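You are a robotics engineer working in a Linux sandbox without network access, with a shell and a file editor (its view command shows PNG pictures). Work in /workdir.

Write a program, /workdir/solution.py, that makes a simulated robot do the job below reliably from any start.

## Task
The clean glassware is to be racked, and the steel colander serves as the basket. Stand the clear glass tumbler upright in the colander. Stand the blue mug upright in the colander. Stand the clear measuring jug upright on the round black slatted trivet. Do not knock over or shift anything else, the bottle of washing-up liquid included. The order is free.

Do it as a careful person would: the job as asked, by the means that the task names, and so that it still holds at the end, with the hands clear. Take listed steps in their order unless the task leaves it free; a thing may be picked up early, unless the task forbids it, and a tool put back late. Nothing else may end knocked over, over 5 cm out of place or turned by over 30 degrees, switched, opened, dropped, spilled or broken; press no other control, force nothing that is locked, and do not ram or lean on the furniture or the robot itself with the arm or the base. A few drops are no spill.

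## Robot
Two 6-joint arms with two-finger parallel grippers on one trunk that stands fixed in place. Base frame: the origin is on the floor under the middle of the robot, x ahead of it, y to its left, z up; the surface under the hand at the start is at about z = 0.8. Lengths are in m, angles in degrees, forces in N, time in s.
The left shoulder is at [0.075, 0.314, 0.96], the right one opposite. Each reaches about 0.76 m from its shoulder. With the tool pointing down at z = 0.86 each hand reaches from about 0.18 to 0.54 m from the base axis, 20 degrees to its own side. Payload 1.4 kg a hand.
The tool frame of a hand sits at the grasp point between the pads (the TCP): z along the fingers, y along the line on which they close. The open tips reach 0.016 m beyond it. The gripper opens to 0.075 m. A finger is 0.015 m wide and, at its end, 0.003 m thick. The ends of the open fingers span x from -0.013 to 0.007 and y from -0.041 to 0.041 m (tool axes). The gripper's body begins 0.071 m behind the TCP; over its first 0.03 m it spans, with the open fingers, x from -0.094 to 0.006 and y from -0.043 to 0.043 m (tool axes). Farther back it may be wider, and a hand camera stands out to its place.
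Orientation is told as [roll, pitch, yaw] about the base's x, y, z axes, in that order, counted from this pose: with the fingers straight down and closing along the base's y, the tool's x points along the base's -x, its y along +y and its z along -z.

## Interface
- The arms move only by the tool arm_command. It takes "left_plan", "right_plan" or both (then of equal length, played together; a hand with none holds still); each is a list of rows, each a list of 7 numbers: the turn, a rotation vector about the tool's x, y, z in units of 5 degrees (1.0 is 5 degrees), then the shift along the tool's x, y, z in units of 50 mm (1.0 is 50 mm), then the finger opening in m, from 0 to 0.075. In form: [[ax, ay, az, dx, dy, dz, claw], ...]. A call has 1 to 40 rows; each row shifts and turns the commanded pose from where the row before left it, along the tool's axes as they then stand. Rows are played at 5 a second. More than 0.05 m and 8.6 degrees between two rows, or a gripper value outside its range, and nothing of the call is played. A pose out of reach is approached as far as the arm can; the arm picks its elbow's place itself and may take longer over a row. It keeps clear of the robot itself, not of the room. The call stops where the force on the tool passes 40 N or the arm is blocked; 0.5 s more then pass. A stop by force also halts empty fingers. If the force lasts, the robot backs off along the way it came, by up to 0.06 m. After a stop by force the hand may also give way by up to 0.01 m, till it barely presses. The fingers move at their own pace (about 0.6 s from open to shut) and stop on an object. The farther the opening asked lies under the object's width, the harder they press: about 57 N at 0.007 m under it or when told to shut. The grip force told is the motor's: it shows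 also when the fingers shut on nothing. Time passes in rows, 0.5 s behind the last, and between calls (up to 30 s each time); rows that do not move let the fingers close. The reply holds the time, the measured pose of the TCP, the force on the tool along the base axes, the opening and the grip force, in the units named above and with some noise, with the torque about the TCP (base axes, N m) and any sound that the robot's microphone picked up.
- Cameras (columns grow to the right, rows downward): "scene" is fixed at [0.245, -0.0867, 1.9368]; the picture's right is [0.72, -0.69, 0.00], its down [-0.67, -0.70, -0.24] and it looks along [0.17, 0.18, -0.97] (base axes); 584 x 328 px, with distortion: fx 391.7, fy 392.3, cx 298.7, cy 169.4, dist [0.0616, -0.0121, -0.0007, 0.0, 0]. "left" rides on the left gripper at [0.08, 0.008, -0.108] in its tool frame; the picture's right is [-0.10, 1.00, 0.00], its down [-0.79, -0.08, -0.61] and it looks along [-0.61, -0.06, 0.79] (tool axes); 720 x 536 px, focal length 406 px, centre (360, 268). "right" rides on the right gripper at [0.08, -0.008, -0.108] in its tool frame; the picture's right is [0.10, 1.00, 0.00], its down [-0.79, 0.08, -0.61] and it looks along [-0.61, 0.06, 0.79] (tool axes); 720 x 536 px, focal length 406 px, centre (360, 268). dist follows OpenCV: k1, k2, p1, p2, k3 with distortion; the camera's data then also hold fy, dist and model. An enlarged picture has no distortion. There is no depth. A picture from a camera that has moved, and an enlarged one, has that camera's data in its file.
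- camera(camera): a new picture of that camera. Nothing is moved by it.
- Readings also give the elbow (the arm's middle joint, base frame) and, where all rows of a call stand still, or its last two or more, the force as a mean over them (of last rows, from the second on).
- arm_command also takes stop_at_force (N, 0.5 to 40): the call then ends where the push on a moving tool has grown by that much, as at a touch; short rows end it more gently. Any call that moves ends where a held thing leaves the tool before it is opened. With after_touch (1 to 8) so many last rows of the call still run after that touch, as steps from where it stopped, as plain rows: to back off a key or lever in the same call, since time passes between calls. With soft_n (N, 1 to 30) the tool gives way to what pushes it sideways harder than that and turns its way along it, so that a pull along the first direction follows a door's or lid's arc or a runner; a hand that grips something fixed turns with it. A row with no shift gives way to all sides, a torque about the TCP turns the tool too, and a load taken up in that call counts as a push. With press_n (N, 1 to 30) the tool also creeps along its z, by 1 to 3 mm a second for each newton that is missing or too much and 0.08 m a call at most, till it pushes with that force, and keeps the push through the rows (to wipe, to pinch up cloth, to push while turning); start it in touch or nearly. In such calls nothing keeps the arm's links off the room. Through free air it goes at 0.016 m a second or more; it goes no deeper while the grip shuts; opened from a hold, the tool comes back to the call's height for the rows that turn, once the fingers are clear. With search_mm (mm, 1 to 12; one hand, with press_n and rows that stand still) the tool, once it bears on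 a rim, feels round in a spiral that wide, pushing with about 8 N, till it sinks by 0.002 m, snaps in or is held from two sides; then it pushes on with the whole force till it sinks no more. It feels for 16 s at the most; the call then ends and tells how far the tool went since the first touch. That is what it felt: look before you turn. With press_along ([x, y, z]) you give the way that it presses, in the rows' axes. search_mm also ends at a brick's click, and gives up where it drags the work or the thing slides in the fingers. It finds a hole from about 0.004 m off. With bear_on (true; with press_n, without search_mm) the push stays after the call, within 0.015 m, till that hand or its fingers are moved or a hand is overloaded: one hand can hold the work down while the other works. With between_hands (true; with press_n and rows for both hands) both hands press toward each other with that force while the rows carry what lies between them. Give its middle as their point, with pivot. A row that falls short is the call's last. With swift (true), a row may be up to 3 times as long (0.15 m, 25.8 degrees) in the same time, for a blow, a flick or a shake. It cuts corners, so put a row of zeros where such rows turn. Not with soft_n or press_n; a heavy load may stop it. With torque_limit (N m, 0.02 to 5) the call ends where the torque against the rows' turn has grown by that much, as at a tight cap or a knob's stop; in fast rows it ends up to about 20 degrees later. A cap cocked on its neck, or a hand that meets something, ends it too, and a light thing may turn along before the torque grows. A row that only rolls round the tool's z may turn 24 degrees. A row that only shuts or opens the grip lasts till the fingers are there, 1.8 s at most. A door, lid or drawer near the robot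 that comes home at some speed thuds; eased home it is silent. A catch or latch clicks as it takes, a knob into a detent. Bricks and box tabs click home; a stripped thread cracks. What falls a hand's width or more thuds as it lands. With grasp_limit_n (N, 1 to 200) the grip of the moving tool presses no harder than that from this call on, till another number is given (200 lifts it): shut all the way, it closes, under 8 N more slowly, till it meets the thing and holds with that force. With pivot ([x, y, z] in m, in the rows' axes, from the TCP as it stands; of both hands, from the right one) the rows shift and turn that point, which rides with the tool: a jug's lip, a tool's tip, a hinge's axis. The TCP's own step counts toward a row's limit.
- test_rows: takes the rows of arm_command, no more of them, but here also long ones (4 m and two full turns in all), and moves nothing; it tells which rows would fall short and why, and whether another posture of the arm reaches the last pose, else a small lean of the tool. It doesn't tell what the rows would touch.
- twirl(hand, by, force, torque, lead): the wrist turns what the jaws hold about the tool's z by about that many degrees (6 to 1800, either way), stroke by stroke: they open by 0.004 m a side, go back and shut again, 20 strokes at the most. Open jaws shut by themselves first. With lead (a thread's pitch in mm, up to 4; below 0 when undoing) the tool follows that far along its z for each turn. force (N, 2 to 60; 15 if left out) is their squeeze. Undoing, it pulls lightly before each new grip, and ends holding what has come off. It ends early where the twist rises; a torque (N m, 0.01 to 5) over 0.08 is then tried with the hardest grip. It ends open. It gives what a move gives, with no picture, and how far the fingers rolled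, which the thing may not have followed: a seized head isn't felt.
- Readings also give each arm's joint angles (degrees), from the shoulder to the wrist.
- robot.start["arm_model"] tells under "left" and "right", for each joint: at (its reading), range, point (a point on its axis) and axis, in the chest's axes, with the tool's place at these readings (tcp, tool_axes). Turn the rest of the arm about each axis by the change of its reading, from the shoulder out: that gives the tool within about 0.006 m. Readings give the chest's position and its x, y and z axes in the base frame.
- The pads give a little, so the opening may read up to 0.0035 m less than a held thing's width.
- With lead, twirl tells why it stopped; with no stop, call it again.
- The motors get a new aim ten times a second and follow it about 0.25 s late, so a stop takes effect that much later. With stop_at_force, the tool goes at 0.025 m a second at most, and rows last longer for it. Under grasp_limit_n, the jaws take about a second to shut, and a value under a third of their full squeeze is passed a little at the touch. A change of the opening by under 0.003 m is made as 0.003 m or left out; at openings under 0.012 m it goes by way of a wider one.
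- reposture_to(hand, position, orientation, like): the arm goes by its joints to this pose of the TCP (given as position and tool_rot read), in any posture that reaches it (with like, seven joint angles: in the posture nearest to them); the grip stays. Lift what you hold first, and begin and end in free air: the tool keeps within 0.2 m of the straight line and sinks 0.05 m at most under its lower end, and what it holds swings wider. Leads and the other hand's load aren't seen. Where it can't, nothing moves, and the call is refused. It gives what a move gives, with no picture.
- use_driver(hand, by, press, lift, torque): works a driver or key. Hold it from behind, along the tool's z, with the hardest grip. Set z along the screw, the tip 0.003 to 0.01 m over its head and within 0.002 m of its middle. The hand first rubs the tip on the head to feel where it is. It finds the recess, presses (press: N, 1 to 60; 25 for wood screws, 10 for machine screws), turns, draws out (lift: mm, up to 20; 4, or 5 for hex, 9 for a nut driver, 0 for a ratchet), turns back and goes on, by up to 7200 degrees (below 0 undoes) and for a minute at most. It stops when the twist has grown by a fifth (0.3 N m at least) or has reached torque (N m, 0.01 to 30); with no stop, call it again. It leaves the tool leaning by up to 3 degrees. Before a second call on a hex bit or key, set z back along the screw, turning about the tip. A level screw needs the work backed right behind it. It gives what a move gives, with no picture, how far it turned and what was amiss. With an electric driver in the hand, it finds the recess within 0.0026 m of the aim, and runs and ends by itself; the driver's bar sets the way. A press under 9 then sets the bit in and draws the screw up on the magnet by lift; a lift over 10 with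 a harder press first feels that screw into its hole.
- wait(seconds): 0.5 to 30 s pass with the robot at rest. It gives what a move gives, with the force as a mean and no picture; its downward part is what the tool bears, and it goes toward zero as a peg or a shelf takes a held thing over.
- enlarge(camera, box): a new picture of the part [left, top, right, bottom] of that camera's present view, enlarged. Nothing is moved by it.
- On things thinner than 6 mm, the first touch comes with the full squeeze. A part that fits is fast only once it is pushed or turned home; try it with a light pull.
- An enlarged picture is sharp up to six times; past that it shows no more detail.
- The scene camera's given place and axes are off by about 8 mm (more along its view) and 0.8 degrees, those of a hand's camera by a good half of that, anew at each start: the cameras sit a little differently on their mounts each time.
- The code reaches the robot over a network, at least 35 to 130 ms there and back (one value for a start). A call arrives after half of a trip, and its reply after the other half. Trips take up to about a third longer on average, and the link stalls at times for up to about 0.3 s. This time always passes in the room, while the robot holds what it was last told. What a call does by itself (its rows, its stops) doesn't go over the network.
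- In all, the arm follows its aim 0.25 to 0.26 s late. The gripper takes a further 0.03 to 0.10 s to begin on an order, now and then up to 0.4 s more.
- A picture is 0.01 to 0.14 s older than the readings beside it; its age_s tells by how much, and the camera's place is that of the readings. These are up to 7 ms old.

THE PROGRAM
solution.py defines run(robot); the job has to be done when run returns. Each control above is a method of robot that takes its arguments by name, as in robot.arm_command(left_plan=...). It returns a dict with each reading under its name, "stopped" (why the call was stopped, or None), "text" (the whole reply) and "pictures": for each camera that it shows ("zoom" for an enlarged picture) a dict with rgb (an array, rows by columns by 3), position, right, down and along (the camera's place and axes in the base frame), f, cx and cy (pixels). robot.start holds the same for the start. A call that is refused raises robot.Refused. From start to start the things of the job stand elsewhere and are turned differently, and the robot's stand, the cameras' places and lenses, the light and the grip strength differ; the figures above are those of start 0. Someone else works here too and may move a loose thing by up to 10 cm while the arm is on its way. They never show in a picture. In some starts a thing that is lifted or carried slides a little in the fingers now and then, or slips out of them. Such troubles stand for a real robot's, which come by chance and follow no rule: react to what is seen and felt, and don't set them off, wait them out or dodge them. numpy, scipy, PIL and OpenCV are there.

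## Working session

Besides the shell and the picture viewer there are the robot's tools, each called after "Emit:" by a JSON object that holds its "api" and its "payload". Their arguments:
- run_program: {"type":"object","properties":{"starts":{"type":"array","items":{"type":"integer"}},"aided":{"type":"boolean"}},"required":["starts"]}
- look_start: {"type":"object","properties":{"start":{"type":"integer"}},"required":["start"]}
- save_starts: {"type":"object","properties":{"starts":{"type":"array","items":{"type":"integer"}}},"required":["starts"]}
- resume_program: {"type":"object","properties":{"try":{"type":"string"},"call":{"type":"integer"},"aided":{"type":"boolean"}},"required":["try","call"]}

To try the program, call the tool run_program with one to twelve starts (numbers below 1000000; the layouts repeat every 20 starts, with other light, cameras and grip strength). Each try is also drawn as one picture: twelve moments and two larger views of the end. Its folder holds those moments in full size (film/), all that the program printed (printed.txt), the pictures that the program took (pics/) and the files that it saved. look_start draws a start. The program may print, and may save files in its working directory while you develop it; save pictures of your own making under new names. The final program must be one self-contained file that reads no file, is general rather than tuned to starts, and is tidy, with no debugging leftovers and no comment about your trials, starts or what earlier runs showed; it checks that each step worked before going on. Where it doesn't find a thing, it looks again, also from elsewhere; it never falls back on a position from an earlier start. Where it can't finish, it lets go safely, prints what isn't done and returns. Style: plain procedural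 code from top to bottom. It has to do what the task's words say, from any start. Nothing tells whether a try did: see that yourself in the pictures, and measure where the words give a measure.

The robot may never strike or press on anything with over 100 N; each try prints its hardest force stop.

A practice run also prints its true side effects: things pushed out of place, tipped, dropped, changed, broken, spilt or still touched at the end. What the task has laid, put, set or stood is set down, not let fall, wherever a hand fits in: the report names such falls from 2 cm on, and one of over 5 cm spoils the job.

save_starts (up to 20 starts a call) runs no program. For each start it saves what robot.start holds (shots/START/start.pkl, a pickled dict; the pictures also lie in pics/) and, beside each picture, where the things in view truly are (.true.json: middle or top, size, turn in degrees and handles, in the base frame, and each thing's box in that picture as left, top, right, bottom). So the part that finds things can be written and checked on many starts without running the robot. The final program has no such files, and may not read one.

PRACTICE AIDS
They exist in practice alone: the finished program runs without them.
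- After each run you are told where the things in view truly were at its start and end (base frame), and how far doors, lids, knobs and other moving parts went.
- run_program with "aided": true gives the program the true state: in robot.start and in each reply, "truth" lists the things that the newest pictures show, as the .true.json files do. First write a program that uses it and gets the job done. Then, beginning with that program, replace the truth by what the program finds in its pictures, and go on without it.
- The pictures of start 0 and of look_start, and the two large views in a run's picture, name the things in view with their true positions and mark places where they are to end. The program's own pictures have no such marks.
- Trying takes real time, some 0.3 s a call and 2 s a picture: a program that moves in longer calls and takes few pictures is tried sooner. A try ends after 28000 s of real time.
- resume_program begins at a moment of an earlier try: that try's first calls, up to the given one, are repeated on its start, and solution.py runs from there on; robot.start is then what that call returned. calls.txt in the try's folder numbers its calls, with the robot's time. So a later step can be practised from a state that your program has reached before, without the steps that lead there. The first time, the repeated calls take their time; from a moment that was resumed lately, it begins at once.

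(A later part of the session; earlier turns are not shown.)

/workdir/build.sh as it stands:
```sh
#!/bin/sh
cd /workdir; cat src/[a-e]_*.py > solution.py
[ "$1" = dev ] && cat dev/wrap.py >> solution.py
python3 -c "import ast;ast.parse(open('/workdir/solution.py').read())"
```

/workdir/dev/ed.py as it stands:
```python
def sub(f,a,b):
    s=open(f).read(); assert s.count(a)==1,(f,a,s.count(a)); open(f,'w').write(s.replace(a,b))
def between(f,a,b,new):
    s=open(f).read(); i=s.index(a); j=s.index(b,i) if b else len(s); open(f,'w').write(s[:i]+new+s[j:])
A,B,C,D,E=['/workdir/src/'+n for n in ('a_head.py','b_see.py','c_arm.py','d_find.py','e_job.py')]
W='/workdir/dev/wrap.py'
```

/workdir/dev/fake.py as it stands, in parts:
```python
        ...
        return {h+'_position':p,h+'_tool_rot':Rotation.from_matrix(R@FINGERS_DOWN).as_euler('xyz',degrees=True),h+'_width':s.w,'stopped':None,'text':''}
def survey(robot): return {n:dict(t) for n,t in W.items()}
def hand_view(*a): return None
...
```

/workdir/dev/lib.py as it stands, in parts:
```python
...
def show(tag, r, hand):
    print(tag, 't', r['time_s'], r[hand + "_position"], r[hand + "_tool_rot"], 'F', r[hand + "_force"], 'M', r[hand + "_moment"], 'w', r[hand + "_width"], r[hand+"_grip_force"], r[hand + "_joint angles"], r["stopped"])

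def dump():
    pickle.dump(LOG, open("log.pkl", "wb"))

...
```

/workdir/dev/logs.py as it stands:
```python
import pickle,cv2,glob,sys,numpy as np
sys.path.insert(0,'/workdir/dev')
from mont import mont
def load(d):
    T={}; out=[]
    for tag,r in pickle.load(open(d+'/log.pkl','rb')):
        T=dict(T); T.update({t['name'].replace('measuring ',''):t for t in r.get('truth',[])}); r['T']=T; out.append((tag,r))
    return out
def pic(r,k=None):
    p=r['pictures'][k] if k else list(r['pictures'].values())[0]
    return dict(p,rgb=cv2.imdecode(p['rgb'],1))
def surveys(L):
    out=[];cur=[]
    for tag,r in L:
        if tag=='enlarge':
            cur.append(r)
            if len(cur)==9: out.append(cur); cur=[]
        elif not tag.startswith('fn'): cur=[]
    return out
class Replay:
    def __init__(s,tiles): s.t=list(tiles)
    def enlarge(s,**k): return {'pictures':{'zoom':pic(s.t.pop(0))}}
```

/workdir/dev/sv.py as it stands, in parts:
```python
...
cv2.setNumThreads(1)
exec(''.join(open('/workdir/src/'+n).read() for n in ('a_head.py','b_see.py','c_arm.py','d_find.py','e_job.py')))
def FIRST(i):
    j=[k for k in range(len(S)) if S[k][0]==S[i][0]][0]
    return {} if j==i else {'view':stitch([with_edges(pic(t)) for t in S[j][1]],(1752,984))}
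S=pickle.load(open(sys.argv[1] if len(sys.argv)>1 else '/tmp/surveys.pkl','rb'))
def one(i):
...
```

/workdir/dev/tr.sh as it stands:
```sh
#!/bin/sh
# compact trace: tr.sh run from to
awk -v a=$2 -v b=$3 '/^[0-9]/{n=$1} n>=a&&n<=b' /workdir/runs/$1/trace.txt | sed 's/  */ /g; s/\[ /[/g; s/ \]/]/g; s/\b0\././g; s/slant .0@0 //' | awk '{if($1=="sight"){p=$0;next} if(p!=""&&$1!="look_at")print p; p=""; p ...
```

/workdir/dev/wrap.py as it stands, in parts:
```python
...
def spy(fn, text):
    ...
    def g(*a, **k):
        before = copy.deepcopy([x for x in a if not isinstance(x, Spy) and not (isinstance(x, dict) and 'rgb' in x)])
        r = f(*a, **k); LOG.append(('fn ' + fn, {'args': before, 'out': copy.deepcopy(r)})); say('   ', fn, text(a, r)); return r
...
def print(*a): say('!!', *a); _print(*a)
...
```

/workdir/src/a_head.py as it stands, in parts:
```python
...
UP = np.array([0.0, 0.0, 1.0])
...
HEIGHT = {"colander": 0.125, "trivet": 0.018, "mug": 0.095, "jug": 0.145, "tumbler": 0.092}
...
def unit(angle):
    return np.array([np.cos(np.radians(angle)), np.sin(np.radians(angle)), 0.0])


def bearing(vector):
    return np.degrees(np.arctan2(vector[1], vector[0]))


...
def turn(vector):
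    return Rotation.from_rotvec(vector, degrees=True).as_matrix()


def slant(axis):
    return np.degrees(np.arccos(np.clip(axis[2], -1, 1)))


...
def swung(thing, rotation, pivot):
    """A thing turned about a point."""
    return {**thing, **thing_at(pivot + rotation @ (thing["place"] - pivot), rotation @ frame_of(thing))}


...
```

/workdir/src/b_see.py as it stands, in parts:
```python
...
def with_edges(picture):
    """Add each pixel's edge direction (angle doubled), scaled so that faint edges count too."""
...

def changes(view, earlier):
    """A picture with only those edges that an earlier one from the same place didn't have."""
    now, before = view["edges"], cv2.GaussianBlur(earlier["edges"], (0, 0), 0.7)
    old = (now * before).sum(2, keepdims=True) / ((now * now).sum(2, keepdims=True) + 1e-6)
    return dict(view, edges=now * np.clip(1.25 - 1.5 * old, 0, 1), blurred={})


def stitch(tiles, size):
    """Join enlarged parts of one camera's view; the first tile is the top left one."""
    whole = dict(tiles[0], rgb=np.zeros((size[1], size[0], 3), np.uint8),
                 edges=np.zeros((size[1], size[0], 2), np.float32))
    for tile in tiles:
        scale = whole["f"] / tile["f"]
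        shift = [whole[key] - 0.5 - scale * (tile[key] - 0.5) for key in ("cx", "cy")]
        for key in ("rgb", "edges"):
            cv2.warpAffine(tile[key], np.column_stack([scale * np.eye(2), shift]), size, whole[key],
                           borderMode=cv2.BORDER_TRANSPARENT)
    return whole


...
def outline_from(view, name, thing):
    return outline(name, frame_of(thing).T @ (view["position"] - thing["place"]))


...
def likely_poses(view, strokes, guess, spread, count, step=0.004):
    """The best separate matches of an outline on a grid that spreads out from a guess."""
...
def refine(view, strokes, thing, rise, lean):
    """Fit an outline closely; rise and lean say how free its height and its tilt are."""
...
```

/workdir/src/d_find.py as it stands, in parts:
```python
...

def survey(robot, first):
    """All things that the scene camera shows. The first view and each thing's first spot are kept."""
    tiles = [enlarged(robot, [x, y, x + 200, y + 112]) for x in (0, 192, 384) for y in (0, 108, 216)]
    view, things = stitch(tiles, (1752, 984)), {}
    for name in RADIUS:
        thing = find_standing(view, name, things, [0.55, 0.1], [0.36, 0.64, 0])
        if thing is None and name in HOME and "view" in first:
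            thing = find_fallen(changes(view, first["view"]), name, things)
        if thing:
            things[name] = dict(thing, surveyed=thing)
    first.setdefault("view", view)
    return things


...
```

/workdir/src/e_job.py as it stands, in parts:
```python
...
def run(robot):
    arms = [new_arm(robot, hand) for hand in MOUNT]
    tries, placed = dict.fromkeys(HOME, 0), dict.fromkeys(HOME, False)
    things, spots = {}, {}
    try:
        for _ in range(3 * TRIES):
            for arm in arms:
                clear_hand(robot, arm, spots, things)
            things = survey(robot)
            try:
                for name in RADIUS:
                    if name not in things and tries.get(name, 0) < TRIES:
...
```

View /tmp/a.png

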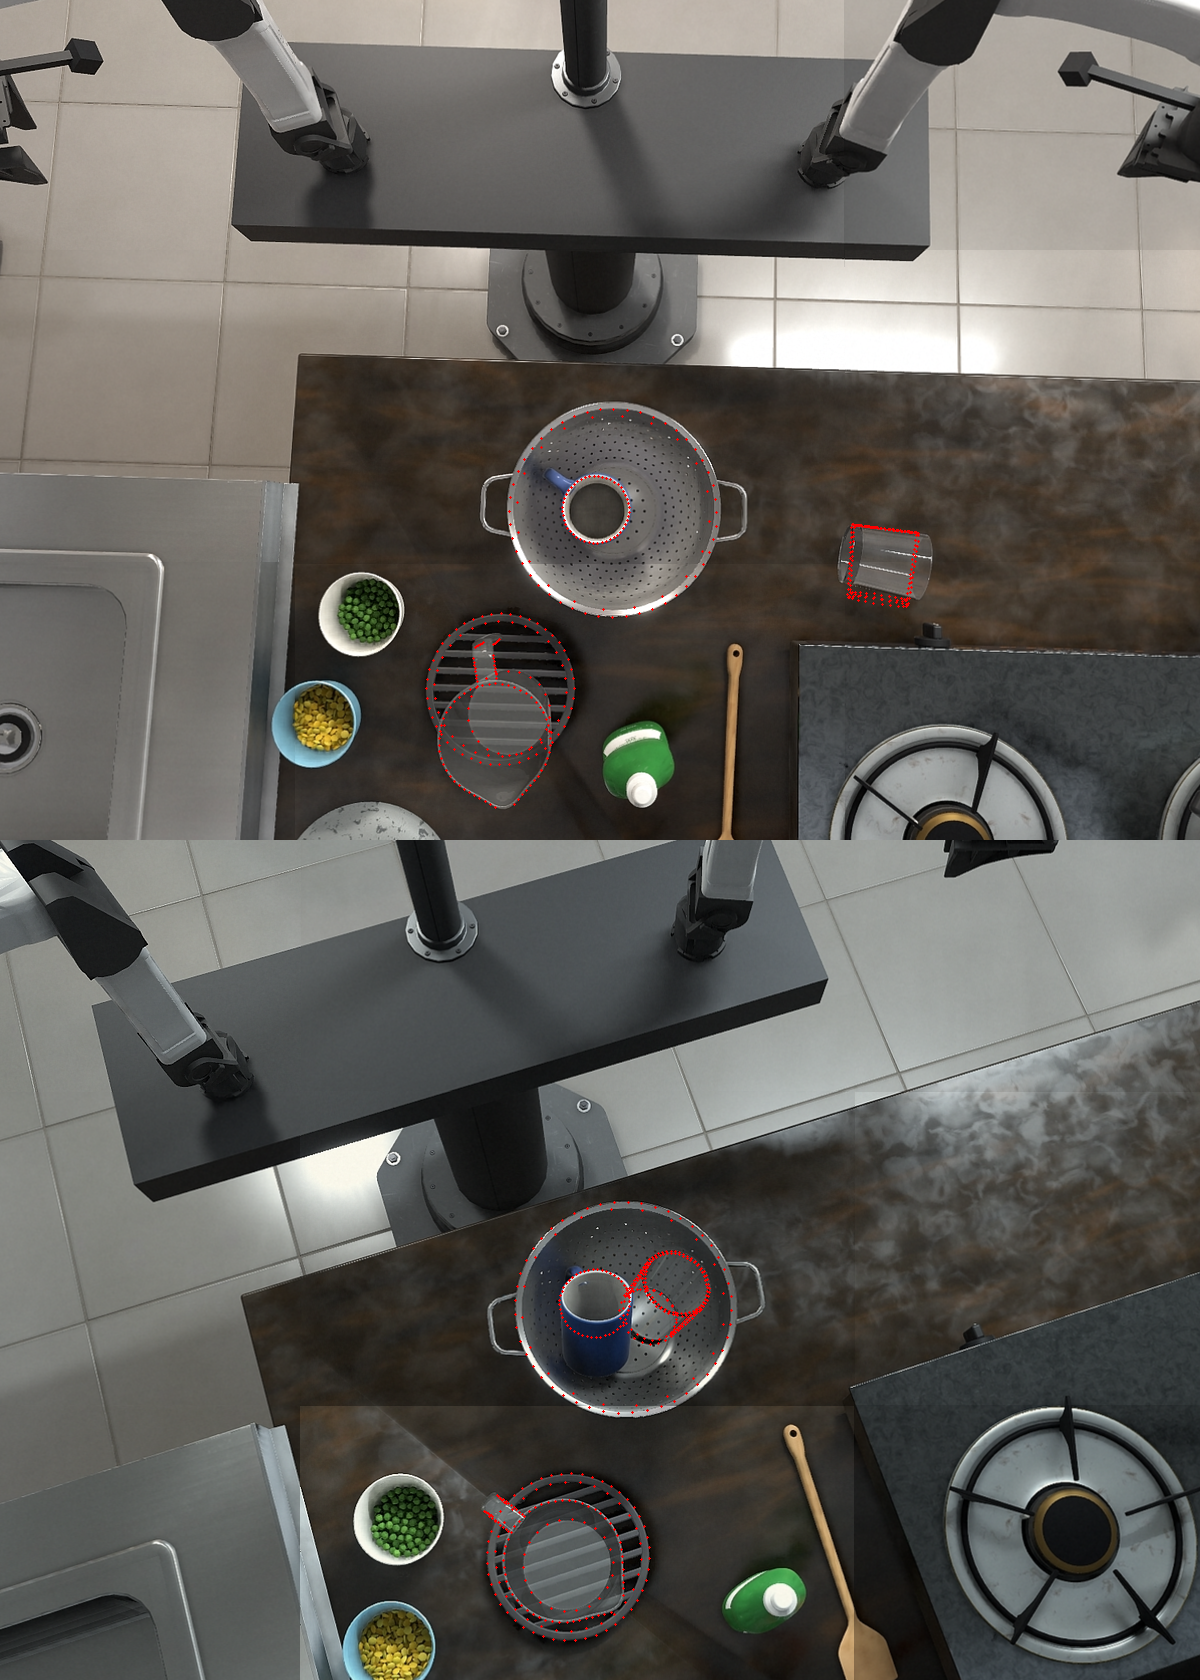

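```bash
cd /workdir && cat > /tmp/t.py <<'EOF'
import sys,time; sys.path.insert(0,'/workdir/dev')
from logs import *
exec(''.join(open('/workdir/src/'+n).read() for n in ('a_head.py','b_see.py','c_arm.py','d_find.py','e_job.py')))
S=pickle.load(open('/tmp/surveys.pkl','rb'))
V=lambda j:stitch([with_edges(pic(t)) for t in S[j][1]],(1752,984))
j=[k for k in range(len(S)) if S[k][0]=='010_15'][0]
v0=changes(V(13),V(j)); name='tumbler'
m=np.linalg.norm(v0['edges'],axis=2,keepdims=True); print(np.percentile(m,[50,90,99,99.9]))
for cap in (99,1.5,1.0,.6):
    view=dict(v0,edges=v0['edges']/np.maximum(1,m/cap),blurred={})
    out=[]
    for way in range(0,360,10):
        centre=np.array([.55,.38,.837])
        guess = swung({"place": centre + HEIGHT[name] / 2 * UP, "axis": UP, "yaw": way - 90.0}, turn(87 * unit(way)), centre)
        r=likely_poses(view, outline_from(view, name, guess)[::2], guess, [.05,.05,0], 1)[0]
        f=refine(view, outline_from(view, name, r), r, 0.0, 4.0)
        out.append((round(float(f['score']),2),round(float(r['score']),2),round(bearing(f['axis'])),round(slant(f['axis']))))
    print(cap,sorted(out)[::-1][:8])
cv2.imwrite('/tmp/a.png',cv2.resize(np.hstack([np.clip(m[560:690,1060:1210]*80,0,255).astype(np.uint8).repeat(3,2),v0['rgb'][560:690,1060:1210,::-1]]),None,fx=4,fy=4))
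EOF
python3 /tmp/t.py
```

```text
[0.06090029 0.3488689  1.19223779 2.56588604]
99 [(0.84, 0.3, 175, 88), (0.83, 0.4, 175, 88), (0.82, 0.2, 175, 88), (0.81, 0.21, -12, 90), (0.81, 0.13, -5, 92), (0.77, 0.43, 82, 88), (0.77, 0.25, 82, 88), (0.72, 0.35, -11, 90)]
1.5 [(0.7, 0.22, 82, 88), (0.69, 0.39, 82, 88), (0.69, 0.37, 175, 88), (0.66, 0.26, 175, 88), (0.65, 0.19, -12, 90), (0.65, 0.18, 175, 88), (0.64, 0.12, -5, 92), (0.57, 0.31, -10, 90)]
1.0 [(0.55, 0.32, 82, 88), (0.55, 0.17, 82, 88), (0.49, 0.3, 175, 88), (0.49, 0.2, 175, 88), (0.45, 0.15, -12, 90), (0.45, 0.11, -5, 92), (0.44, 0.16, 175, 87), (0.41, 0.24, -9, 89)]
0.6 [(0.36, 0.22, 82, 88), (0.36, 0.12, 82, 88), (0.31, 0.14, 174, 88), (0.3, 0.21, 175, 88), (0.28, 0.08, -5, 92), (0.27, 0.17, -9, 89), (0.27, 0.1, -12, 90), (0.27, 0.1, -97, 84)]
```

View /tmp/a.png

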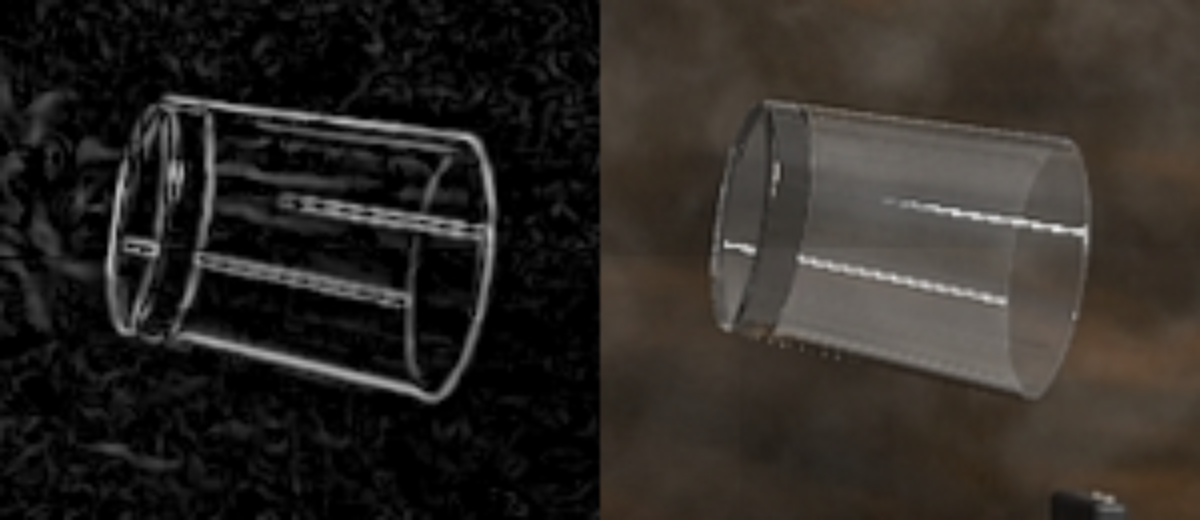

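```bash
cd /workdir && cat > /tmp/e.py <<'EOF'
exec(open('/workdir/dev/ed.py').read())
between(B,'def changes(','def stitch(','''def changes(view, earlier):
    """A picture with only those edges that an earlier one from the same place didn't have, all about as strong."""
    now, before = view["edges"], cv2.GaussianBlur(earlier["edges"], (0, 0), 0.7)
    strength = np.linalg.norm(now, axis=2, keepdims=True) + 1e-6
    old = (now * before).sum(2, keepdims=True) / strength ** 2
    return dict(view, edges=1.15 * now / np.maximum(strength, 0.75) * np.clip(1.25 - 1.5 * old, 0, 1), blurred={})


''')
sub(D,'''All things that the scene camera shows. The first view and each thing's first spot are kept.''','''All things that the scene camera shows; its first view is kept, to tell later what has changed.''')
sub(E,'things, spots = {}, {}','things, spots, first = {}, {}, {}')
sub(E,'survey(robot)','survey(robot, first)')
EOF
python3 /tmp/e.py; OMP_NUM_THREADS=1 OPENBLAS_NUM_THREADS=1 timeout 560 python3 dev/sv.py /tmp/surveys.pkl 13 39 93 102; ./build.sh dev; cat dev/fake.py | head -60
```

```text
13 010_15 13s ['tumbler ok tilt 88@82 vs 87 s0.67']
39 012_41 14s ['mug MISSING true [0.08 0.63 0.03] tilt 89']
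93 012_53 13s ['mug MISSING true [  8.09 -43.12 -60.  ] tilt 75']
102 012_54 14s ['mug TILT 0 vs 29 s0.77', 'tumbler ok tilt 21@108 vs 23 s0.71']
colander [1.01 1.03 1.08 1.1  1.11]
trivet [0.91 0.94 1.05 1.25 1.46]
mug [0.77 0.8  0.91 1.05 1.33]
jug [0.82 0.82 0.83 0.91 1.  ]
tumbler [0.67 0.67 0.7  0.73 1.17]
time [13.49609487 14.29345348]
import sys,time,json,glob; sys.path.insert(0,'dev')
from data import axis,J
for f in sorted(glob.glob('src/[a-e]_*.py')): exec(open(f).read())
import pickle
np.set_printoptions(precision=3,suppress=True,linewidth=250)
W={}; NOTE=[]
class Fake:
    class Refused(Exception): pass
    def __init__(s,st):
        s.start=st; s.P={h:[np.array(st[h+'_position']),tool_axes(st[h+'_tool_rot'])] for h in MOUNT}; s.held=None; s.t=0; s.w=0.075
    def arm_command(s,**k):
        h='left' if 'left_plan' in k else 'right'; p,R=s.P[h]
        for r in k[h+'_plan']:
            r=np.array(r); assert np.linalg.norm(r[:3])*5<8.6 and np.linalg.norm(r[3:6])<1
            p=p+R@r[3:6]*0.05; R=R@turn(r[:3]*5); s.t+=0.2
        s.t+=0.6; s.P[h]=p,R
        if r[6]==0 and not s.held:
            n=min(HOME,key=lambda n:apart(W[n]['place'],p)); t=W[n]
            s.held=n,R.T@(t['place']-p),R.T@turn(t['yaw']*UP); s.w=0.021 if apart(t['place'],p)>0.075 else 0.005
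        if r[6]>0 and s.held: W[s.held[0]]['axis']=UP
        if r[6]>0: s.held=None; s.w=r[6]
        if s.held:
            n,a,A=s.held; q=p+R@a
            z=COUNTER+HEIGHT[n]+(RAISED[n] if apart(q,W[HOME[n]]['place'])<0.1 else 0)
            p=p+max(0,z-q[2])*UP*(slant((R@A)[:,2])<30); W[n].update(thing_at(p+R@a,R@A),tilt=slant((R@A)[:,2]))
        return {h+'_position':p,h+'_tool_rot':Rotation.from_matrix(R@FINGERS_DOWN).as_euler('xyz',degrees=True),h+'_width':s.w,'stopped':None,'text':''}
def survey(robot): return {n:dict(t) for n,t in W.items()}
def hand_view(*a): return None
def moved_by(*a): return np.zeros(3)
def sight(view,arm,name,g,spread): return dict(W[name])
_c,_l=close_on,let_go
def desc(arm):
    n=F.held[0]; j=joints(arm,arm['place'],arm['axes'][None])[:,0]
    return f"{n[:3]} r{polar(arm,arm['place'])[1]*100:.0f} ro{j[2]:.0f} ti{180-slant(arm['axes'][:,2]):.0f} g{clearance((arm['place'],arm['axes']),others_than(n,W))*1000:.0f}"
def close_on(robot,arm,*a): _c(robot,arm,*a); NOTE.append('| '+desc(arm))
def let_go(robot,arm,*a): NOTE.append('> '+desc(arm)[4:]+f" L{W[F.held[0]]['tilt']:.0f}"); _l(robot,arm,*a)
rng=np.random.default_rng(1); jit=float(sys.argv[1]) if len(sys.argv)>1 else 0
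for k in range(int(sys.argv[2]) if len(sys.argv)>2 else 20):
    T={}; k%=20
    for f in glob.glob(f'shots/{k}/pics/*.true.json'):
        j=json.load(open(f)); j=j if isinstance(j,list) else j.get('things',j)
        T.update({t['name']:t for t in j})
    for n in RADIUS:
        N=J if n=='jug' else n
        W[n]=dict(place=axis(T,N)+HEIGHT[n]*UP,axis=UP,yaw=T[N]['yaw'],score=1,in_scene=True)
    if jit:
      for n in HOME:
        for _ in range(50):
            q=W[n]['place']+jit*rng.uniform(0.3,1)*unit(rng.uniform(0,360))
            if q[0]>0.29 and q[1]>-0.36 and all(apart(q,W[o]['place'])>GIRTH[o]+RADIUS[n] for o in W if o!=n): W[n]['place']=q; W[n]['yaw']=rng.uniform(-180,180); break
    F=Fake(pickle.load(open(f'shots/{k}/start.pkl','rb'))); NOTE.clear(); t0=time.process_time()
    run(F); print(k,f'{F.t:.0f}s cpu {time.process_time()-t0:.1f}',*NOTE)
```

Emit:
{"api": "run_program", "payload": {"starts": [61,64,69,73,74,76], "aided": true}}

```text
start 61: the program did not end by itself; ended at 239 s after 162 calls; force stops 0; side effects: none; picture: runs/014_start61/film.png
truly, at the start (base frame, m): tumbler middle [0.425, 0.37, 0.846], turned 112.0 degrees; colander middle [0.404, 0.14, 0.862], turned -2.0 degrees; mug middle [0.3, 0.445, 0.847], turned 107.0 degrees; measuring jug middle [0.392, -0.195, 0.872], turned -58.0 degrees; trivet middle [0.684, -0.025, 0.809], turned 1.0 degrees; washing-up liquid middle [0.728, 0.157, 0.912], turned -178.0 degrees; cup of peas middle [0.58, -0.19, 0.838], turned -90.0 degrees; cup of sweetcorn middle [0.705, -0.235, 0.838], turned -90.0 degrees; top counter unit drawer middle [0.51, 0.655, 0.684], slid to 0.0 (shut 0.0, open 0.475); right burner knob middle [0.589, 0.482, 0.851],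 turned to 0.0 degrees (shut 0.0, open 160.0); left burner knob middle [0.589, 0.85, 0.851], turned to 0.0 degrees (shut 0.0, open 160.0); pot lid middle [0.915, -0.18, 0.824], turned -90.0 degrees; second counter unit drawer middle [0.51, 0.655, 0.562], slid to 0.0 (shut 0.0, open 0.475)
truly, at the end (base frame, m): tumbler middle [0.396, 0.188, 0.895], turned 62.0 degrees; colander middle [0.404, 0.14, 0.862], turned -2.0 degrees; mug middle [0.424, 0.121, 0.87], turned 25.0 degrees; measuring jug middle [0.67, -0.021, 0.89], turned -152.0 degrees; trivet middle [0.684, -0.025, 0.809], turned 1.0 degrees; washing-up liquid middle [0.728, 0.157, 0.912], turned -178.0 degrees
truly, parts that move: top counter unit drawer slides from 0 (shut) to 475 (open) mm: 0 at the start, 0 to 0 on the way, 0 at the end; right burner knob turns from 0 (shut) to 160 (open) degrees: 0 at the start, 0 to 0 on the way, 0 at the end; left burner knob turns from 0 (shut) to 160 (open) degrees: 0 at the start, 0 to 0 on the way, 0 at the end; second counter unit drawer slides from 0 (shut) to 475 (open) mm: 0 at the start, 0 to 0 on the way, 0 at the end; dial turns from 0 (shut) to 355 (open) degrees: 0 at the start, 0 to 0 on the way, 0 at the end
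END jug off 0.011 z 0.818 tilt 0; mug off 0.027 z 0.823 tilt 2; tumbler off 0.049 z 0.849 tilt 3; m-t 0.076

start 64: the program ran to its end; ended at 251 s after 160 calls; force stops 0; side effects: none; picture: runs/014_start64/film.png
truly, at the start (base frame, m): tumbler middle [0.459, 0.442, 0.846], turned -178.0 degrees; colander middle [0.55, 0.1, 0.862], turned -90.0 degrees; mug middle [0.417, 0.322, 0.847], turned 21.0 degrees; measuring jug middle [0.479, -0.206, 0.872], turned 108.0 degrees; trivet middle [0.77, -0.03, 0.809], turned -90.0 degrees; washing-up liquid middle [0.791, 0.124, 0.912], turned 160.0 degrees; cup of peas middle [0.68, -0.19, 0.838], turned -90.0 degrees; top counter unit drawer middle [0.61, 0.655, 0.684], slid to 0.0 (shut 0.0, open 0.475); right burner knob middle [0.689, 0.482, 0.851], turned to 0.0 degrees (shut 0.0, open 160.0)
truly, at the end (base frame, m): tumbler middle [0.535, 0.143, 0.892], turned 136.0 degrees; colander middle [0.55, 0.1, 0.862], turned -90.0 degrees; mug middle [0.574, 0.066, 0.871], turned -17.0 degrees; measuring jug middle [0.775, -0.04, 0.89], turned -142.0 degrees; trivet middle [0.77, -0.03, 0.809], turned -90.0 degrees; washing-up liquid middle [0.791, 0.124, 0.912], turned 160.0 degrees
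truly, parts that move: top counter unit drawer slides from 0 (shut) to 475 (open) mm: 0 at the start, 0 to 0 on the way, 0 at the end; right burner knob turns from 0 (shut) to 160 (open) degrees: 0 at the start, 0 to 0 on the way, 0 at the end; dial turns from 0 (shut) to 355 (open) degrees: 0 at the start, 0 to 0 on the way, 0 at the end
END jug off 0.016 z 0.818 tilt 0; mug off 0.029 z 0.824 tilt 6; tumbler off 0.046 z 0.846 tilt 2; m-t 0.074

start 69: the program did not end by itself; ended at 123 s after 115 calls; force stops 0; side effects: jug tipped; picture: runs/014_start69/film.png
truly, at the start (base frame, m): tumbler middle [0.472, 0.282, 0.846], turned -98.0 degrees; colander middle [0.5, 0.05, 0.862], turned -90.0 degrees; mug middle [0.45, 0.411, 0.847], turned 65.0 degrees; measuring jug middle [0.416, -0.221, 0.872], turned -30.0 degrees; trivet middle [0.725, -0.058, 0.809], turned -93.0 degrees; washing-up liquid middle [0.817, 0.107, 0.912], turned 107.0 degrees; cup of peas middle [0.63, -0.24, 0.838], turned -90.0 degrees; top counter unit drawer middle [0.56, 0.605, 0.684], slid to 0.0 (shut 0.0, open 0.475); right burner knob middle [0.639, 0.432, 0.851], turned to 0.0 degrees (shut 0.0, open 160.0); cup of sweetcorn middle [0.755, -0.285, 0.838], turned -90.0 degrees; left burner knob middle [0.639, 0.8, 0.851], turned to 0.0 degrees (shut 0.0, open 160.0); second counter unit drawer middle [0.56, 0.605, 0.562], slid to 0.0 (shut 0.0, open 0.475)
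truly, at the end (base frame, m): tumbler middle [0.472, 0.282, 0.846], turned -98.0 degrees; colander middle [0.5, 0.051, 0.862], turned -90.0 degrees; mug middle [0.45, 0.411, 0.847], turned 65.0 degrees; measuring jug middle [0.392, -0.121, 0.848], turned 145.0 degrees; trivet middle [0.725, -0.058, 0.809], turned -93.0 degrees; washing-up liquid middle [0.817, 0.107, 0.912], turned 107.0 degrees; cup of peas middle [0.63, -0.24, 0.838], turned -90.0 degrees; right burner knob middle [0.639, 0.432, 0.851], turned to 0.0 degrees (shut 0.0, open 160.0)
truly, parts that move: top counter unit drawer slides from 0 (shut) to 475 (open) mm: 0 at the start, 0 to 0 on the way, 0 at the end; right burner knob turns from 0 (shut) to 160 (open) degrees: 0 at the start, 0 to 0 on the way, 0 at the end; left burner knob turns from 0 (shut) to 160 (open) degrees: 0 at the start, 0 to 0 on the way, 0 at the end; second counter unit drawer slides from 0 (shut) to 475 (open) mm: 0 at the start, 0 to 0 on the way, 0 at the end
Setback: the jug has been moved
Setback: stopped in row 12 (right hand): the held thing left the tool; the commanded pose is now the measured one
Setback: the way is out of reach
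Setback: the way is out of reach
Setback: the way is out of reach
Setback: the way is out of reach

start 73: the program ran to its end; ended at 253 s after 157 calls; force stops 0; side effects: none; picture: runs/014_start73/film.png
truly, at the start (base frame, m): tumbler middle [0.511, 0.413, 0.846], turned -39.0 degrees; colander middle [0.5, 0.1, 0.862], turned -90.0 degrees; mug middle [0.372, 0.421, 0.847], turned 167.0 degrees; measuring jug middle [0.428, -0.178, 0.872], turned 168.0 degrees; trivet middle [0.72, -0.03, 0.809], turned -90.0 degrees; washing-up liquid middle [0.664, 0.115, 0.912], turned 82.0 degrees; cup of peas middle [0.63, -0.19, 0.838], turned -90.0 degrees; top counter unit drawer middle [0.56, 0.655, 0.684], slid to 0.0 (shut 0.0, open 0.475); right burner knob middle [0.639, 0.482, 0.851], turned to 0.0 degrees (shut 0.0, open 160.0); second counter unit drawer middle [0.56, 0.655, 0.562], slid to 0.0 (shut 0.0, open 0.475)
truly, at the end (base frame, m): tumbler middle [0.494, 0.146, 0.894], turned -80.0 degrees; colander middle [0.5, 0.1, 0.862], turned -90.0 degrees; mug middle [0.484, 0.072, 0.871], turned -178.0 degrees; measuring jug middle [0.731, -0.043, 0.89], turned -145.0 degrees; trivet middle [0.72, -0.03, 0.809], turned -90.0 degrees; washing-up liquid middle [0.664, 0.115, 0.912], turned 82.0 degrees
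truly, parts that move: top counter unit drawer slides from 0 (shut) to 475 (open) mm: 0 at the start, 0 to 0 on the way, 0 at the end; right burner knob turns from 0 (shut) to 160 (open) degrees: 0 at the start, 0 to 0 on the way, 0 at the end; second counter unit drawer slides from 0 (shut) to 475 (open) mm: 0 at the start, 0 to 0 on the way, 0 at the end; dial turns from 0 (shut) to 355 (open) degrees: 0 at the start, 0 to 0 on the way, 0 at the end; left burner knob turns from 0 (shut) to 160 (open) degrees: 0 at the start, 0 to 0 on the way, 0 at the end
Setback: the jug has slid in the fingers
END jug off 0.023 z 0.818 tilt 0; mug off 0.027 z 0.824 tilt 3; tumbler off 0.046 z 0.848 tilt 2; m-t 0.074

start 74: the program ran to its end; ended at 467 s after 303 calls; force stops 0; side effects: none; picture: runs/014_start74/film.png
truly, at the start (base frame, m): tumbler middle [0.549, 0.273, 0.846], turned -49.0 degrees; colander middle [0.5, 0.05, 0.862], turned -90.0 degrees; mug middle [0.378, 0.305, 0.847], turned 131.0 degrees; measuring jug middle [0.447, -0.204, 0.872], turned 3.0 degrees; trivet middle [0.72, -0.08, 0.809], turned -90.0 degrees; washing-up liquid middle [0.831, 0.102, 0.912], turned -76.0 degrees; cup of peas middle [0.63, -0.24, 0.838], turned -90.0 degrees; cup of sweetcorn middle [0.755, -0.285, 0.838], turned -90.0 degrees; right burner knob middle [0.639, 0.432, 0.851], turned to 0.0 degrees (shut 0.0, open 160.0); top counter unit drawer middle [0.56, 0.605, 0.684], slid to 0.0 (shut 0.0, open 0.475)
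truly, at the end (base frame, m): tumbler middle [0.497, 0.098, 0.894], turned -77.0 degrees; colander middle [0.5, 0.05, 0.862], turned -90.0 degrees; mug middle [0.483, 0.023, 0.87], turned -179.0 degrees; measuring jug middle [0.725, -0.083, 0.89], turned -153.0 degrees; trivet middle [0.72, -0.08, 0.809], turned -90.0 degrees; washing-up liquid middle [0.831, 0.102, 0.912], turned -76.0 degrees
truly, parts that move: right burner knob turns from 0 (shut) to 160 (open) degrees: 0 at the start, 0 to 0 on the way, 0 at the end; top counter unit drawer slides from 0 (shut) to 475 (open) mm: 0 at the start, 0 to 0 on the way, 0 at the end; dial turns from 0 (shut) to 355 (open) degrees: 0 at the start, 0 to 0 on the way, 0 at the end
Setback: the jug has slid in the fingers
Setback: the jug has slid in the fingers
right hand: the jug came down on something too high
right hand: the jug came down on something too high
Setback: the jug has slid in the fingers
Setback: the jug has slid in the fingers
END jug off 0.018 z 0.818 tilt 0; mug off 0.027 z 0.823 tilt 2; tumbler off 0.048 z 0.848 tilt 3; m-t 0.075

start 76: the program did not end by itself; ended at 680 s after 378 calls; force stops 0; side effects: jug tipped; mug tipped; mug was dropped, not set down; mug was let fall 10 cm into its place; picture: runs/014_start76/film.png
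truly, at the start (base frame, m): tumbler middle [0.508, 0.263, 0.846], turned -101.0 degrees; colander middle [0.5, 0.05, 0.862], turned -90.0 degrees; mug middle [0.471, 0.403, 0.847], turned 65.0 degrees; measuring jug middle [0.389, -0.217, 0.872], turned 137.0 degrees; trivet middle [0.739, -0.074, 0.809], turned -177.0 degrees; washing-up liquid middle [0.791, 0.082, 0.912], turned 26.0 degrees; cup of peas middle [0.63, -0.24, 0.838], turned -90.0 degrees; cup of sweetcorn middle [0.755, -0.285, 0.838], turned -90.0 degrees; right burner knob middle [0.639, 0.432, 0.851], turned to 0.0 degrees (shut 0.0, open 160.0); wooden spatula middle [0.81, 0.2, 0.806], turned -2.0 degrees
truly, at the end (base frame, m): tumbler middle [0.507, 0.026, 0.868], turned -152.0 degrees; colander middle [0.5, 0.05, 0.862], turned -90.0 degrees; mug middle [0.342, 0.484, 0.831], turned 58.0 degrees; measuring jug middle [0.432, -0.141, 0.862], turned -127.0 degrees; trivet middle [0.739, -0.074, 0.809], turned -177.0 degrees; washing-up liquid middle [0.791, 0.082, 0.912], turned 26.0 degrees
truly, parts that move: right burner knob turns from 0 (shut) to 160 (open) degrees: 0 at the start, 0 to 0 on the way, 0 at the end; left burner knob turns from 0 (shut) to 160 (open) degrees: 0 at the start, 0 to 0 on the way, 0 at the end
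Setback: the jug has been moved
Setback: the jug has slid in the fingers
Setback: the jug has slid in the fingers
Setback: the jug has slid in the fingers
right hand: the way is out of reach
right hand: the way is out of reach
Setback: the jug has slid in the fingers
right hand: the way is out of reach
right hand: the way is out of reach
Setback: the jug isn't where it was seen before
Setback: the jug isn't where it was seen before
Setback: stopped in row 6 (left hand): the held thing left the tool; the commanded pose is now the measured one
Setback: stopped in row 10 (left hand): the held thing left the tool; the commanded pose is now the measured one
Setback: the mug isn't where it was seen before
Setback: the mug isn't where it was seen before
Setback: the mug isn't where it was seen before
Setback: the mug isn't where it was seen before
Setback: the mug isn't where it was seen before
Not done: the jug is not seen standing at the trivet.
Not done: the mug is not seen standing at the colander.
END jug off 0.303 z 0.789 tilt 86; mug off 0.450 z 0.783 tilt 89; tumbler off 0.025 z 0.822 tilt 0; m-t 0.475
```

```bash
cd /workdir; for r in 61 69 76; do echo == $r; ls runs/014_start$r; tail -5 runs/014_start$r/printed.txt; tail -3 runs/014_start$r/calls.txt | cut -c1-200; done; free -m; df -h . /tmp; du -sh runs
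```

```text
== 61
calls.txt
film
film.png
log.pkl
pics
printed.txt
solution.py
trace.txt
END jug off 0.011 z 0.818 tilt 0; mug off 0.027 z 0.823 tilt 2; tumbler off 0.049 z 0.849 tilt 3; m-t 0.076
160 231.9 s arm_command
161 232.2 s camera
162 238.9 s arm_command
== 69
calls.txt
film
film.png
pics
printed.txt
solution.py
Setback: stopped in row 12 (right hand): the held thing left the tool; the commanded pose is now the measured one
Setback: the way is out of reach
Setback: the way is out of reach
Setback: the way is out of reach
Setback: the way is out of reach
113 115.0 s enlarge
114 123.2 s arm_command
115 123.4 s camera
== 76
calls.txt
film
film.png
log.pkl
pics
printed.txt
solution.py
trace.txt
Setback: the mug isn't where it was seen before
Setback: the mug isn't where it was seen before
Not done: the jug is not seen standing at the trivet.
Not done: the mug is not seen standing at the colander.
END jug off 0.303 z 0.789 tilt 86; mug off 0.450 z 0.783 tilt 89; tumbler off 0.025 z 0.822 tilt 0; m-t 0.475
376 673.1 s arm_command
377 673.4 s camera
378 679.9 s arm_command
               total        used        free      shared  buff/cache   available
Mem:            3984         250        3817          13          80        3733
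Swap:              0           0           0
Filesystem      Size  Used Avail Use% Mounted on
/dev/vda        252G  7.9G   74G  10% /
/dev/vda        252G  7.9G   74G  10% /
6.1G	runs
```

```bash
cd /workdir && ls -la --time-style=full-iso runs/014_start*/{log.pkl,trace.txt,printed.txt} | awk '{print $5,$7,$9}'; dmesg 2>/dev/null | grep -i -E "oom|killed" | tail; for r in 61 76; do python3 -c "
import pickle
try: print(len(pickle.load(open('runs/014_start$r/log.pkl','rb'))))
except Exception as e: print(e)"; done
```

```text
394617225 10:43:02.191479748 runs/014_start61/log.pkl
108 10:43:01.447479748 runs/014_start61/printed.txt
15812 10:43:01.450085336 runs/014_start61/trace.txt
487613427 10:43:56.327479748 runs/014_start64/log.pkl
108 10:43:52.419479748 runs/014_start64/printed.txt
15691 10:43:52.422521427 runs/014_start64/trace.txt
278 10:28:31.207479748 runs/014_start69/printed.txt
490730623 10:43:30.679479748 runs/014_start73/log.pkl
149 10:43:26.483479748 runs/014_start73/printed.txt
15082 10:43:26.485340217 runs/014_start73/trace.txt
1086021305 10:52:42.847479748 runs/014_start74/log.pkl
376 10:52:35.043479748 runs/014_start74/printed.txt
29183 10:52:35.046536213 runs/014_start74/trace.txt
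1914976706 11:12:34.191479748 runs/014_start76/log.pkl
1121 11:12:23.535479748 runs/014_start76/printed.txt
33102 11:12:23.538071291 runs/014_start76/trace.txt
Ran out of input
Ran out of input
```

```bash
cd /workdir && cat > /tmp/e.py <<'EOF'
exec(open('/workdir/dev/ed.py').read())
sub(W,"isinstance(x, dict) and 'rgb' in x)","isinstance(x, dict) and ('rgb' in x or 'edges' in x))")
sub(B,'cv2.GaussianBlur(earlier["edges"], (0, 0), 0.7)','cv2.GaussianBlur(earlier, (0, 0), 0.7)')
sub(B,"A picture with only those edges that an earlier one from the same place didn't have, all about as strong.","A picture with only those edges that aren't among its camera's earlier ones, all about as strong.")
sub(D,'"view" in first','first')
sub(D,'first["view"]','first["edges"]')
sub(D,'first.setdefault("view", view)','first.setdefault("edges", view["edges"])')
sub(D,'its first view is kept','its first edges are kept')
sub('/workdir/dev/fake.py','def survey(robot):','def survey(robot,first):')
for f in ('/workdir/dev/sv.py','/tmp/show.py'): sub(f,"{'view':stitch([with_edges(pic(t)) for t in S[j][1]],(1752,984))}","{'edges':stitch([with_edges(pic(t)) for t in S[j][1]],(1752,984))['edges']}")
EOF
python3 /tmp/e.py; rm runs/014_start{61,76}/log.pkl; python3 - <<'EOF'
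import pickle
for r in (64,73,74):
    f=f'/workdir/runs/014_start{r}/log.pkl'; L=pickle.load(open(f,'rb'))
    for t,x in L:
        if t=='fn survey': x['args']=[]
    pickle.dump(L,open(f,'wb'))
EOF
for r in 61 64 73 74 76; do echo == $r; grep -E "check_hold|!!" runs/014_start$r/trace.txt | sed 's/ *check_hold//; s/Setback: //' | cut -c1-50 | tr '\n' ';'; echo; done
```

```text
== 61
 jug slid -4 swung 1 depth 43; jug slid 18 swung 5 depth 29; jug slid 11 swung 4 depth 18; mug slid 2 swung 1 depth 21; mug slid 0 swung 0 depth 21; tumbler slid 1 swung 1 depth 25; tumbler slid 1 swung 1 depth 24;!! END jug off 0.011 z 0.818 tilt 0; mug off 0.027;
== 64
 jug slid 0 swung 1 depth 35; jug slid -5 swung 5 depth 52; jug slid 9 swung 5 depth 43; mug slid 3 swung 1 depth 22; mug slid 2 swung 1 depth 20; tumbler slid 2 swung 1 depth 29; tumbler slid 1 swung 0 depth 28;!! END jug off 0.016 z 0.818 tilt 0; mug off 0.029;
== 73
 jug slid -19 swung 16 depth 65;!! the jug has slid in the fingers; jug slid 0 swung 0 depth 65; jug slid 0 swung 0 depth 65; jug slid -11 swung 13 depth 59; jug slid -0 swung 3 depth 59; mug slid 2 swung 2 depth 23; mug slid -0 swung 1 depth 23; tumbler slid 2 swung 2 depth 23; tumbler slid -0 swung 1 depth 24;!! END jug off 0.023 z 0.818 tilt 0; mug off 0.027;
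== 74
 jug slid 10 swung 2 depth 27; jug slid -10 swung 17 depth 59;!! the jug has slid in the fingers; jug slid -2 swung 3 depth 61; jug slid -2 swung 2 depth 63; jug slid -18 swung 15 depth 63;!! the jug has slid in the fingers; jug slid -1 swung 2 depth 64; jug slid 0 swung 0 depth 64;!! right hand: the jug came down on something too ; jug slid -0 swung 0 depth 64; jug slid 1 swung 1 depth 63;!! right hand: the jug came down on something too ; jug slid -17 swung 14 depth 63;!! the jug has slid in the fingers; jug slid -0 swung 0 depth 63; jug slid -0 swung 3 depth 64; jug slid -11 swung 13 depth 61;!! the jug has slid in the fingers; jug slid -0 swung 0 depth 61; jug slid -2 swung 2 depth 63; jug slid 1 swung 7 depth 47; jug slid -16 swung 8 depth 63; mug slid 2 swung 2 depth 27; mug slid 4 swung 1 depth 23; tumbler slid 1 swung 1 depth 29; tumbler slid 0 swung 0 depth 29;!! END jug off 0.018 z 0.818 tilt 0; mug off 0.027;
== 76
!! the jug has been moved; jug slid -15 swung 20 depth 63;!! the jug has slid in the fingers; jug slid 0 swung 0 depth 63; jug slid 37 swung 9 depth 27; jug slid -5 swung 14 depth 50;!! the jug has slid in the fingers; jug slid -0 swung 0 depth 50; jug slid 0 swung 0 depth 50; jug slid 25 swung 72 depth 20;!! the jug has slid in the fingers; jug slid -0 swung 4 depth 20;!! right hand: the way is out of reach; jug slid -3 swung 2 depth 23;!! right hand: the way is out of reach; jug slid 29 swung 65 depth 16;!! the jug has slid in the fingers; jug slid 0 swung 0 depth 16; jug slid -8 swung 10 depth 24;!! right hand: the way is out of reach; jug slid 0 swung 0 depth 24;!! right hand: the way is out of reach;!! the jug isn't where it was seen before;!! the jug isn't where it was seen before;!! stopped in row 6 (left hand): the held thing le;!! stopped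 in row 10 (left hand): the held thing l;!! the mug isn't where it was seen before;!! the mug isn't where it was seen before;!! the mug isn't where it was seen before;!! the mug isn't where it was seen before;!! the mug isn't where it was seen before; tumbler slid 1 swung 1 depth 30; tumbler slid 9 swung 2 depth 21;!! Not done: the jug is not seen standing at the t;!! Not done: the mug is not seen standing at the c;!! END jug off 0.303 z 0.789 tilt 86; mug off 0.45;
```

```bash
cd /workdir && dev/tr.sh 014_start74 9 125 160 | grep -v -E "set_down|park|survey"
```

```text
12 t19 take_by_rim r24 [.447 -.265 1.054] e [0 -1 4] [-4 -16 46] F [0 0 1] w .04 jug[.433 -.205 .945]t0 
 look_at jug [.43 -.2 .945] err [-3. 5. 1.] yaw 2 s .75 skew .4@130
14 t21 take_by_rim r4 [.447 -.262 1.] e [0 -1 3] [-1 -12 46] F [2 0 3] w .04 jug[.433 -.205 .945]t0 
 look_at jug [.429 -.2 .945] err [-4. 4. .] yaw 1 s .70 skew .6@142
16 t24 close_on r9 [.46 -.249 .916] e [1 -1 6] [-1 -13 46] F [-1 0 1] w .04 jug[.433 -.205 .945]t0 
17 t25 close_on r2 [.459 -.248 .91] e [1 -1 6] [-1 -12 46] F [0 0 1] w .04 jug[.433 -.205 .945]t0 
18 t28 close_on r1 [.459 -.247 .909] e [1 1 4] [0 -12 45] F [-1 -1 2] w .0059 jug[.428 -.203 .946]t1 
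19 t30 turn_jug r7 [.459 -.25 .978] e [0 -1 -2] [-1 -12 45] F [-1 0 -2] w .0051 jug[.425 -.208 1.004]t3 
20 t35 turn_jug r21 [.369 -.203 .978] e [-3 -1 -2] [0 -12 -76] F [-2 -2 -3] w .0051 jug[.422 -.198 1.004]t2 
 sight jug [.427 -.196 1.002] err [5. 2. -2.] slant 2.8@-36 yaw -116 s .52
 check_hold jug slid 10 swung 2 depth 27
31 t46 let_go r3 [.37 -.208 .92] e [-1 0 1] [3 -15 -76] F [-1 -1 1] w .0044 jug[.425 -.2 .946]t1 
32 t47 let_go r1 [.37 -.208 .92] e [-1 0 1] [3 -15 -76] F [-1 0 0] w .0323 jug[.426 -.199 .945]t0 
33 t49 let_go r7 [.371 -.208 1.001] e [1 0 -4] [2 -15 -76] F [-1 0 -2] w .0323 jug[.426 -.199 .945]t0 
== work jug
44 t63 rack_jug r23 [.402 -.276 1.025] e [1 -1 5] [-1 -20 70] F [0 -1 2] w .0653 jug[.426 -.199 .945]t0 
 look_at jug [.424 -.198 .945] err [-2. 1. 1.] yaw -111 s .82 skew .2@48
46 t65 rack_jug r6 [.383 -.31 .931] e [2 -1 4] [-1 -40 70] F [0 -1 0] w .0653 jug[.426 -.199 .945]t0 
 moved_by jug [-. . .]
49 t67 close_on r5 [.395 -.281 .903] e [2 0 6] [-1 -40 70] F [0 0 2] w .0653 jug[.426 -.199 .945]t0 
50 t68 close_on r2 [.393 -.281 .896] e [2 0 5] [0 -40 69] F [-1 -1 1] w .0653 jug[.426 -.199 .945]t0 
51 t69 close_on r1 [.393 -.281 .896] e [3 0 4] [0 -40 69] F [-2 0 1] w .0205 jug[.425 -.199 .946]t0 
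52 t73 rack_jug r16 [.39 -.283 1.066] e [-2 -2 -4] [1 -39 68] F [-3 1 -4] w .0205 jug[.422 -.202 1.113]t1 
 sight jug [.412 -.23 1.144] err [-10. -27. 30.] slant 15.6@-101 yaw -111 s .50
 check_hold jug slid -10 swung 17 depth 59
!! Setback: the jug has slid in the fingers
 sight jug [.428 -.208 1.147] err [5. -6. 33.] slant 12.5@-99 yaw -116 s .53
 check_hold jug slid -2 swung 3 depth 61
55 t78 stand_on_counter r19 [.338 -.224 .959] e [-5 -1 -5] [-2 -24 20] F [4 0 0] w .0205 jug[.411 -.205 .986]t19 
 sight jug [.411 -.199 1.021] err [-. 6. 36.] slant .9@36 yaw -172 s .57
 check_hold jug slid -2 swung 2 depth 63
63 t86 let_go r3 [.353 -.22 .924] e [0 0 0] [-2 -30 20] F [-2 -1 -2] w .0205 jug[.431 -.198 .957]t13 
64 t87 let_go r1 [.353 -.22 .923] e [0 0 0] [-2 -30 20] F [-2 -2 -1] w .0605 jug[.426 -.208 .948]t2 
65 t89 let_go r7 [.342 -.223 1.005] e [2 0 -5] [-2 -29 20] F [0 0 -1] w .0605 jug[.423 -.209 .945]t0 
== work jug
76 t104 rack_jug r23 [.349 -.239 1.02] e [1 0 0] [0 -20 25] F [3 0 2] w .0653 jug[.423 -.209 .945]t0 
 look_at jug [.425 -.206 .935] err [2. 4. -9.] yaw -157 s .76 skew 3.1@-129
78 t107 rack_jug r9 [.317 -.251 .92] e [1 2 3] [2 -43 22] F [0 0 2] w .0653 jug[.423 -.209 .945]t0 
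 moved_by jug [. -. .]
81 t108 close_on r5 [.344 -.24 .891] e [1 1 3] [2 -43 22] F [-1 -1 2] w .0653 jug[.423 -.209 .945]t0 
82 t110 close_on r1 [.345 -.24 .89] e [2 1 2] [2 -43 22] F [1 -1 2] w .02 jug[.423 -.209 .946]t0 
83 t113 rack_jug r15 [.338 -.241 1.06] e [-6 0 -10] [2 -41 22] F [-3 -2 -4] w .02 jug[.413 -.21 1.107]t7 
 sight jug [.405 -.217 1.141] err [-8. -7. 34.] slant 12.8@-149 yaw -161 s .51
 check_hold jug slid -18 swung 15 depth 63
!! Setback: the jug has slid in the fingers
 sight jug [.395 -.216 1.14] err [-19. -5. 34.] slant 12.9@-157 yaw -168 s .58
 check_hold jug slid -1 swung 2 depth 64
86 t117 stand_on_counter r11 [.36 -.228 .956] e [-5 -1 -5] [2 -26 22] F [0 0 -1] w .02 jug[.425 -.201 .983]t25 
 sight jug [.445 -.181 1.017] err [19. 20. 34.] slant 2.0@10 yaw -165 s .60
 check_hold jug slid 0 swung 0 depth 64
!! right hand: the jug came down on something too high
 sight jug [.439 -.194 .999] err [-4. 5. 36.] slant 2.6@-170 yaw -168 s .58
 check_hold jug slid -0 swung 0 depth 64
93 t127 stand_on_counter r15 [.364 -.228 .958] e [-5 0 -3] [2 -26 22] F [4 1 1] w .02 jug[.427 -.202 .98]t29 
 sight jug [.435 -.197 1.018] err [9. 6. 39.] slant 2.3@-5 yaw -169 s .54
 check_hold jug slid 1 swung 1 depth 63
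!! right hand: the jug came down on something too high
105 t138 let_go r2 [.39 -.222 .93] e [0 1 0] [0 -35 23] F [-2 0 0] w .02 jug[.46 -.194 .962]t19 
106 t139 let_go r1 [.389 -.222 .929] e [-1 0 0] [0 -35 23] F [-2 0 0] w .0601 jug[.444 -.196 .951]t5 
107 t141 let_go r7 [.39 -.222 1.008] e [0 1 -6] [1 -34 23] F [0 1 -2] w .0601 jug[.44 -.195 .945]t0 
== work jug
118 t156 rack_jug r14 [.36 -.202 1.018] e [2 2 -2] [2 -22 11] F [4 1 2] w .0651 jug[.44 -.195 .945]t0 
 look_at jug [.443 -.191 .935] err [3. 5. -9.] yaw -171 s .69 skew 3.3@-138
120 t159 rack_jug r9 [.327 -.209 .921] e [1 1 4] [3 -43 8] F [0 -1 2] w .0651 jug[.44 -.195 .945]t0 
 moved_by jug [.001 -.001 .]
123 t161 close_on r5 [.355 -.204 .889] e [0 1 1] [2 -43 7] F [-1 1 1] w .0651 jug[.44 -.195 .945]t0 
124 t162 close_on r1 [.356 -.203 .889] e [1 2 1] [2 -43 8] F [-1 1 2] w .0202 jug[.44 -.194 .946]t0 
125 t166 rack_jug r15 [.349 -.207 1.059] e [-7 -1 -11] [2 -40 8] F [-3 0 -5] w .0202 jug[.428 -.197 1.103]t10 
 sight jug [.413 -.198 1.136] err [-15. -1. 34.] slant 11.2@-155 yaw -171 s .49
 check_hold jug slid -17 swung 14 depth 63
!! Setback: the jug has slid in the fingers
 sight jug [.414 -.198 1.137] err [-14. -1. 34.] slant 11.3@-154 yaw -172 s .52
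 check_hold jug slid -0 swung 0 depth 63
```

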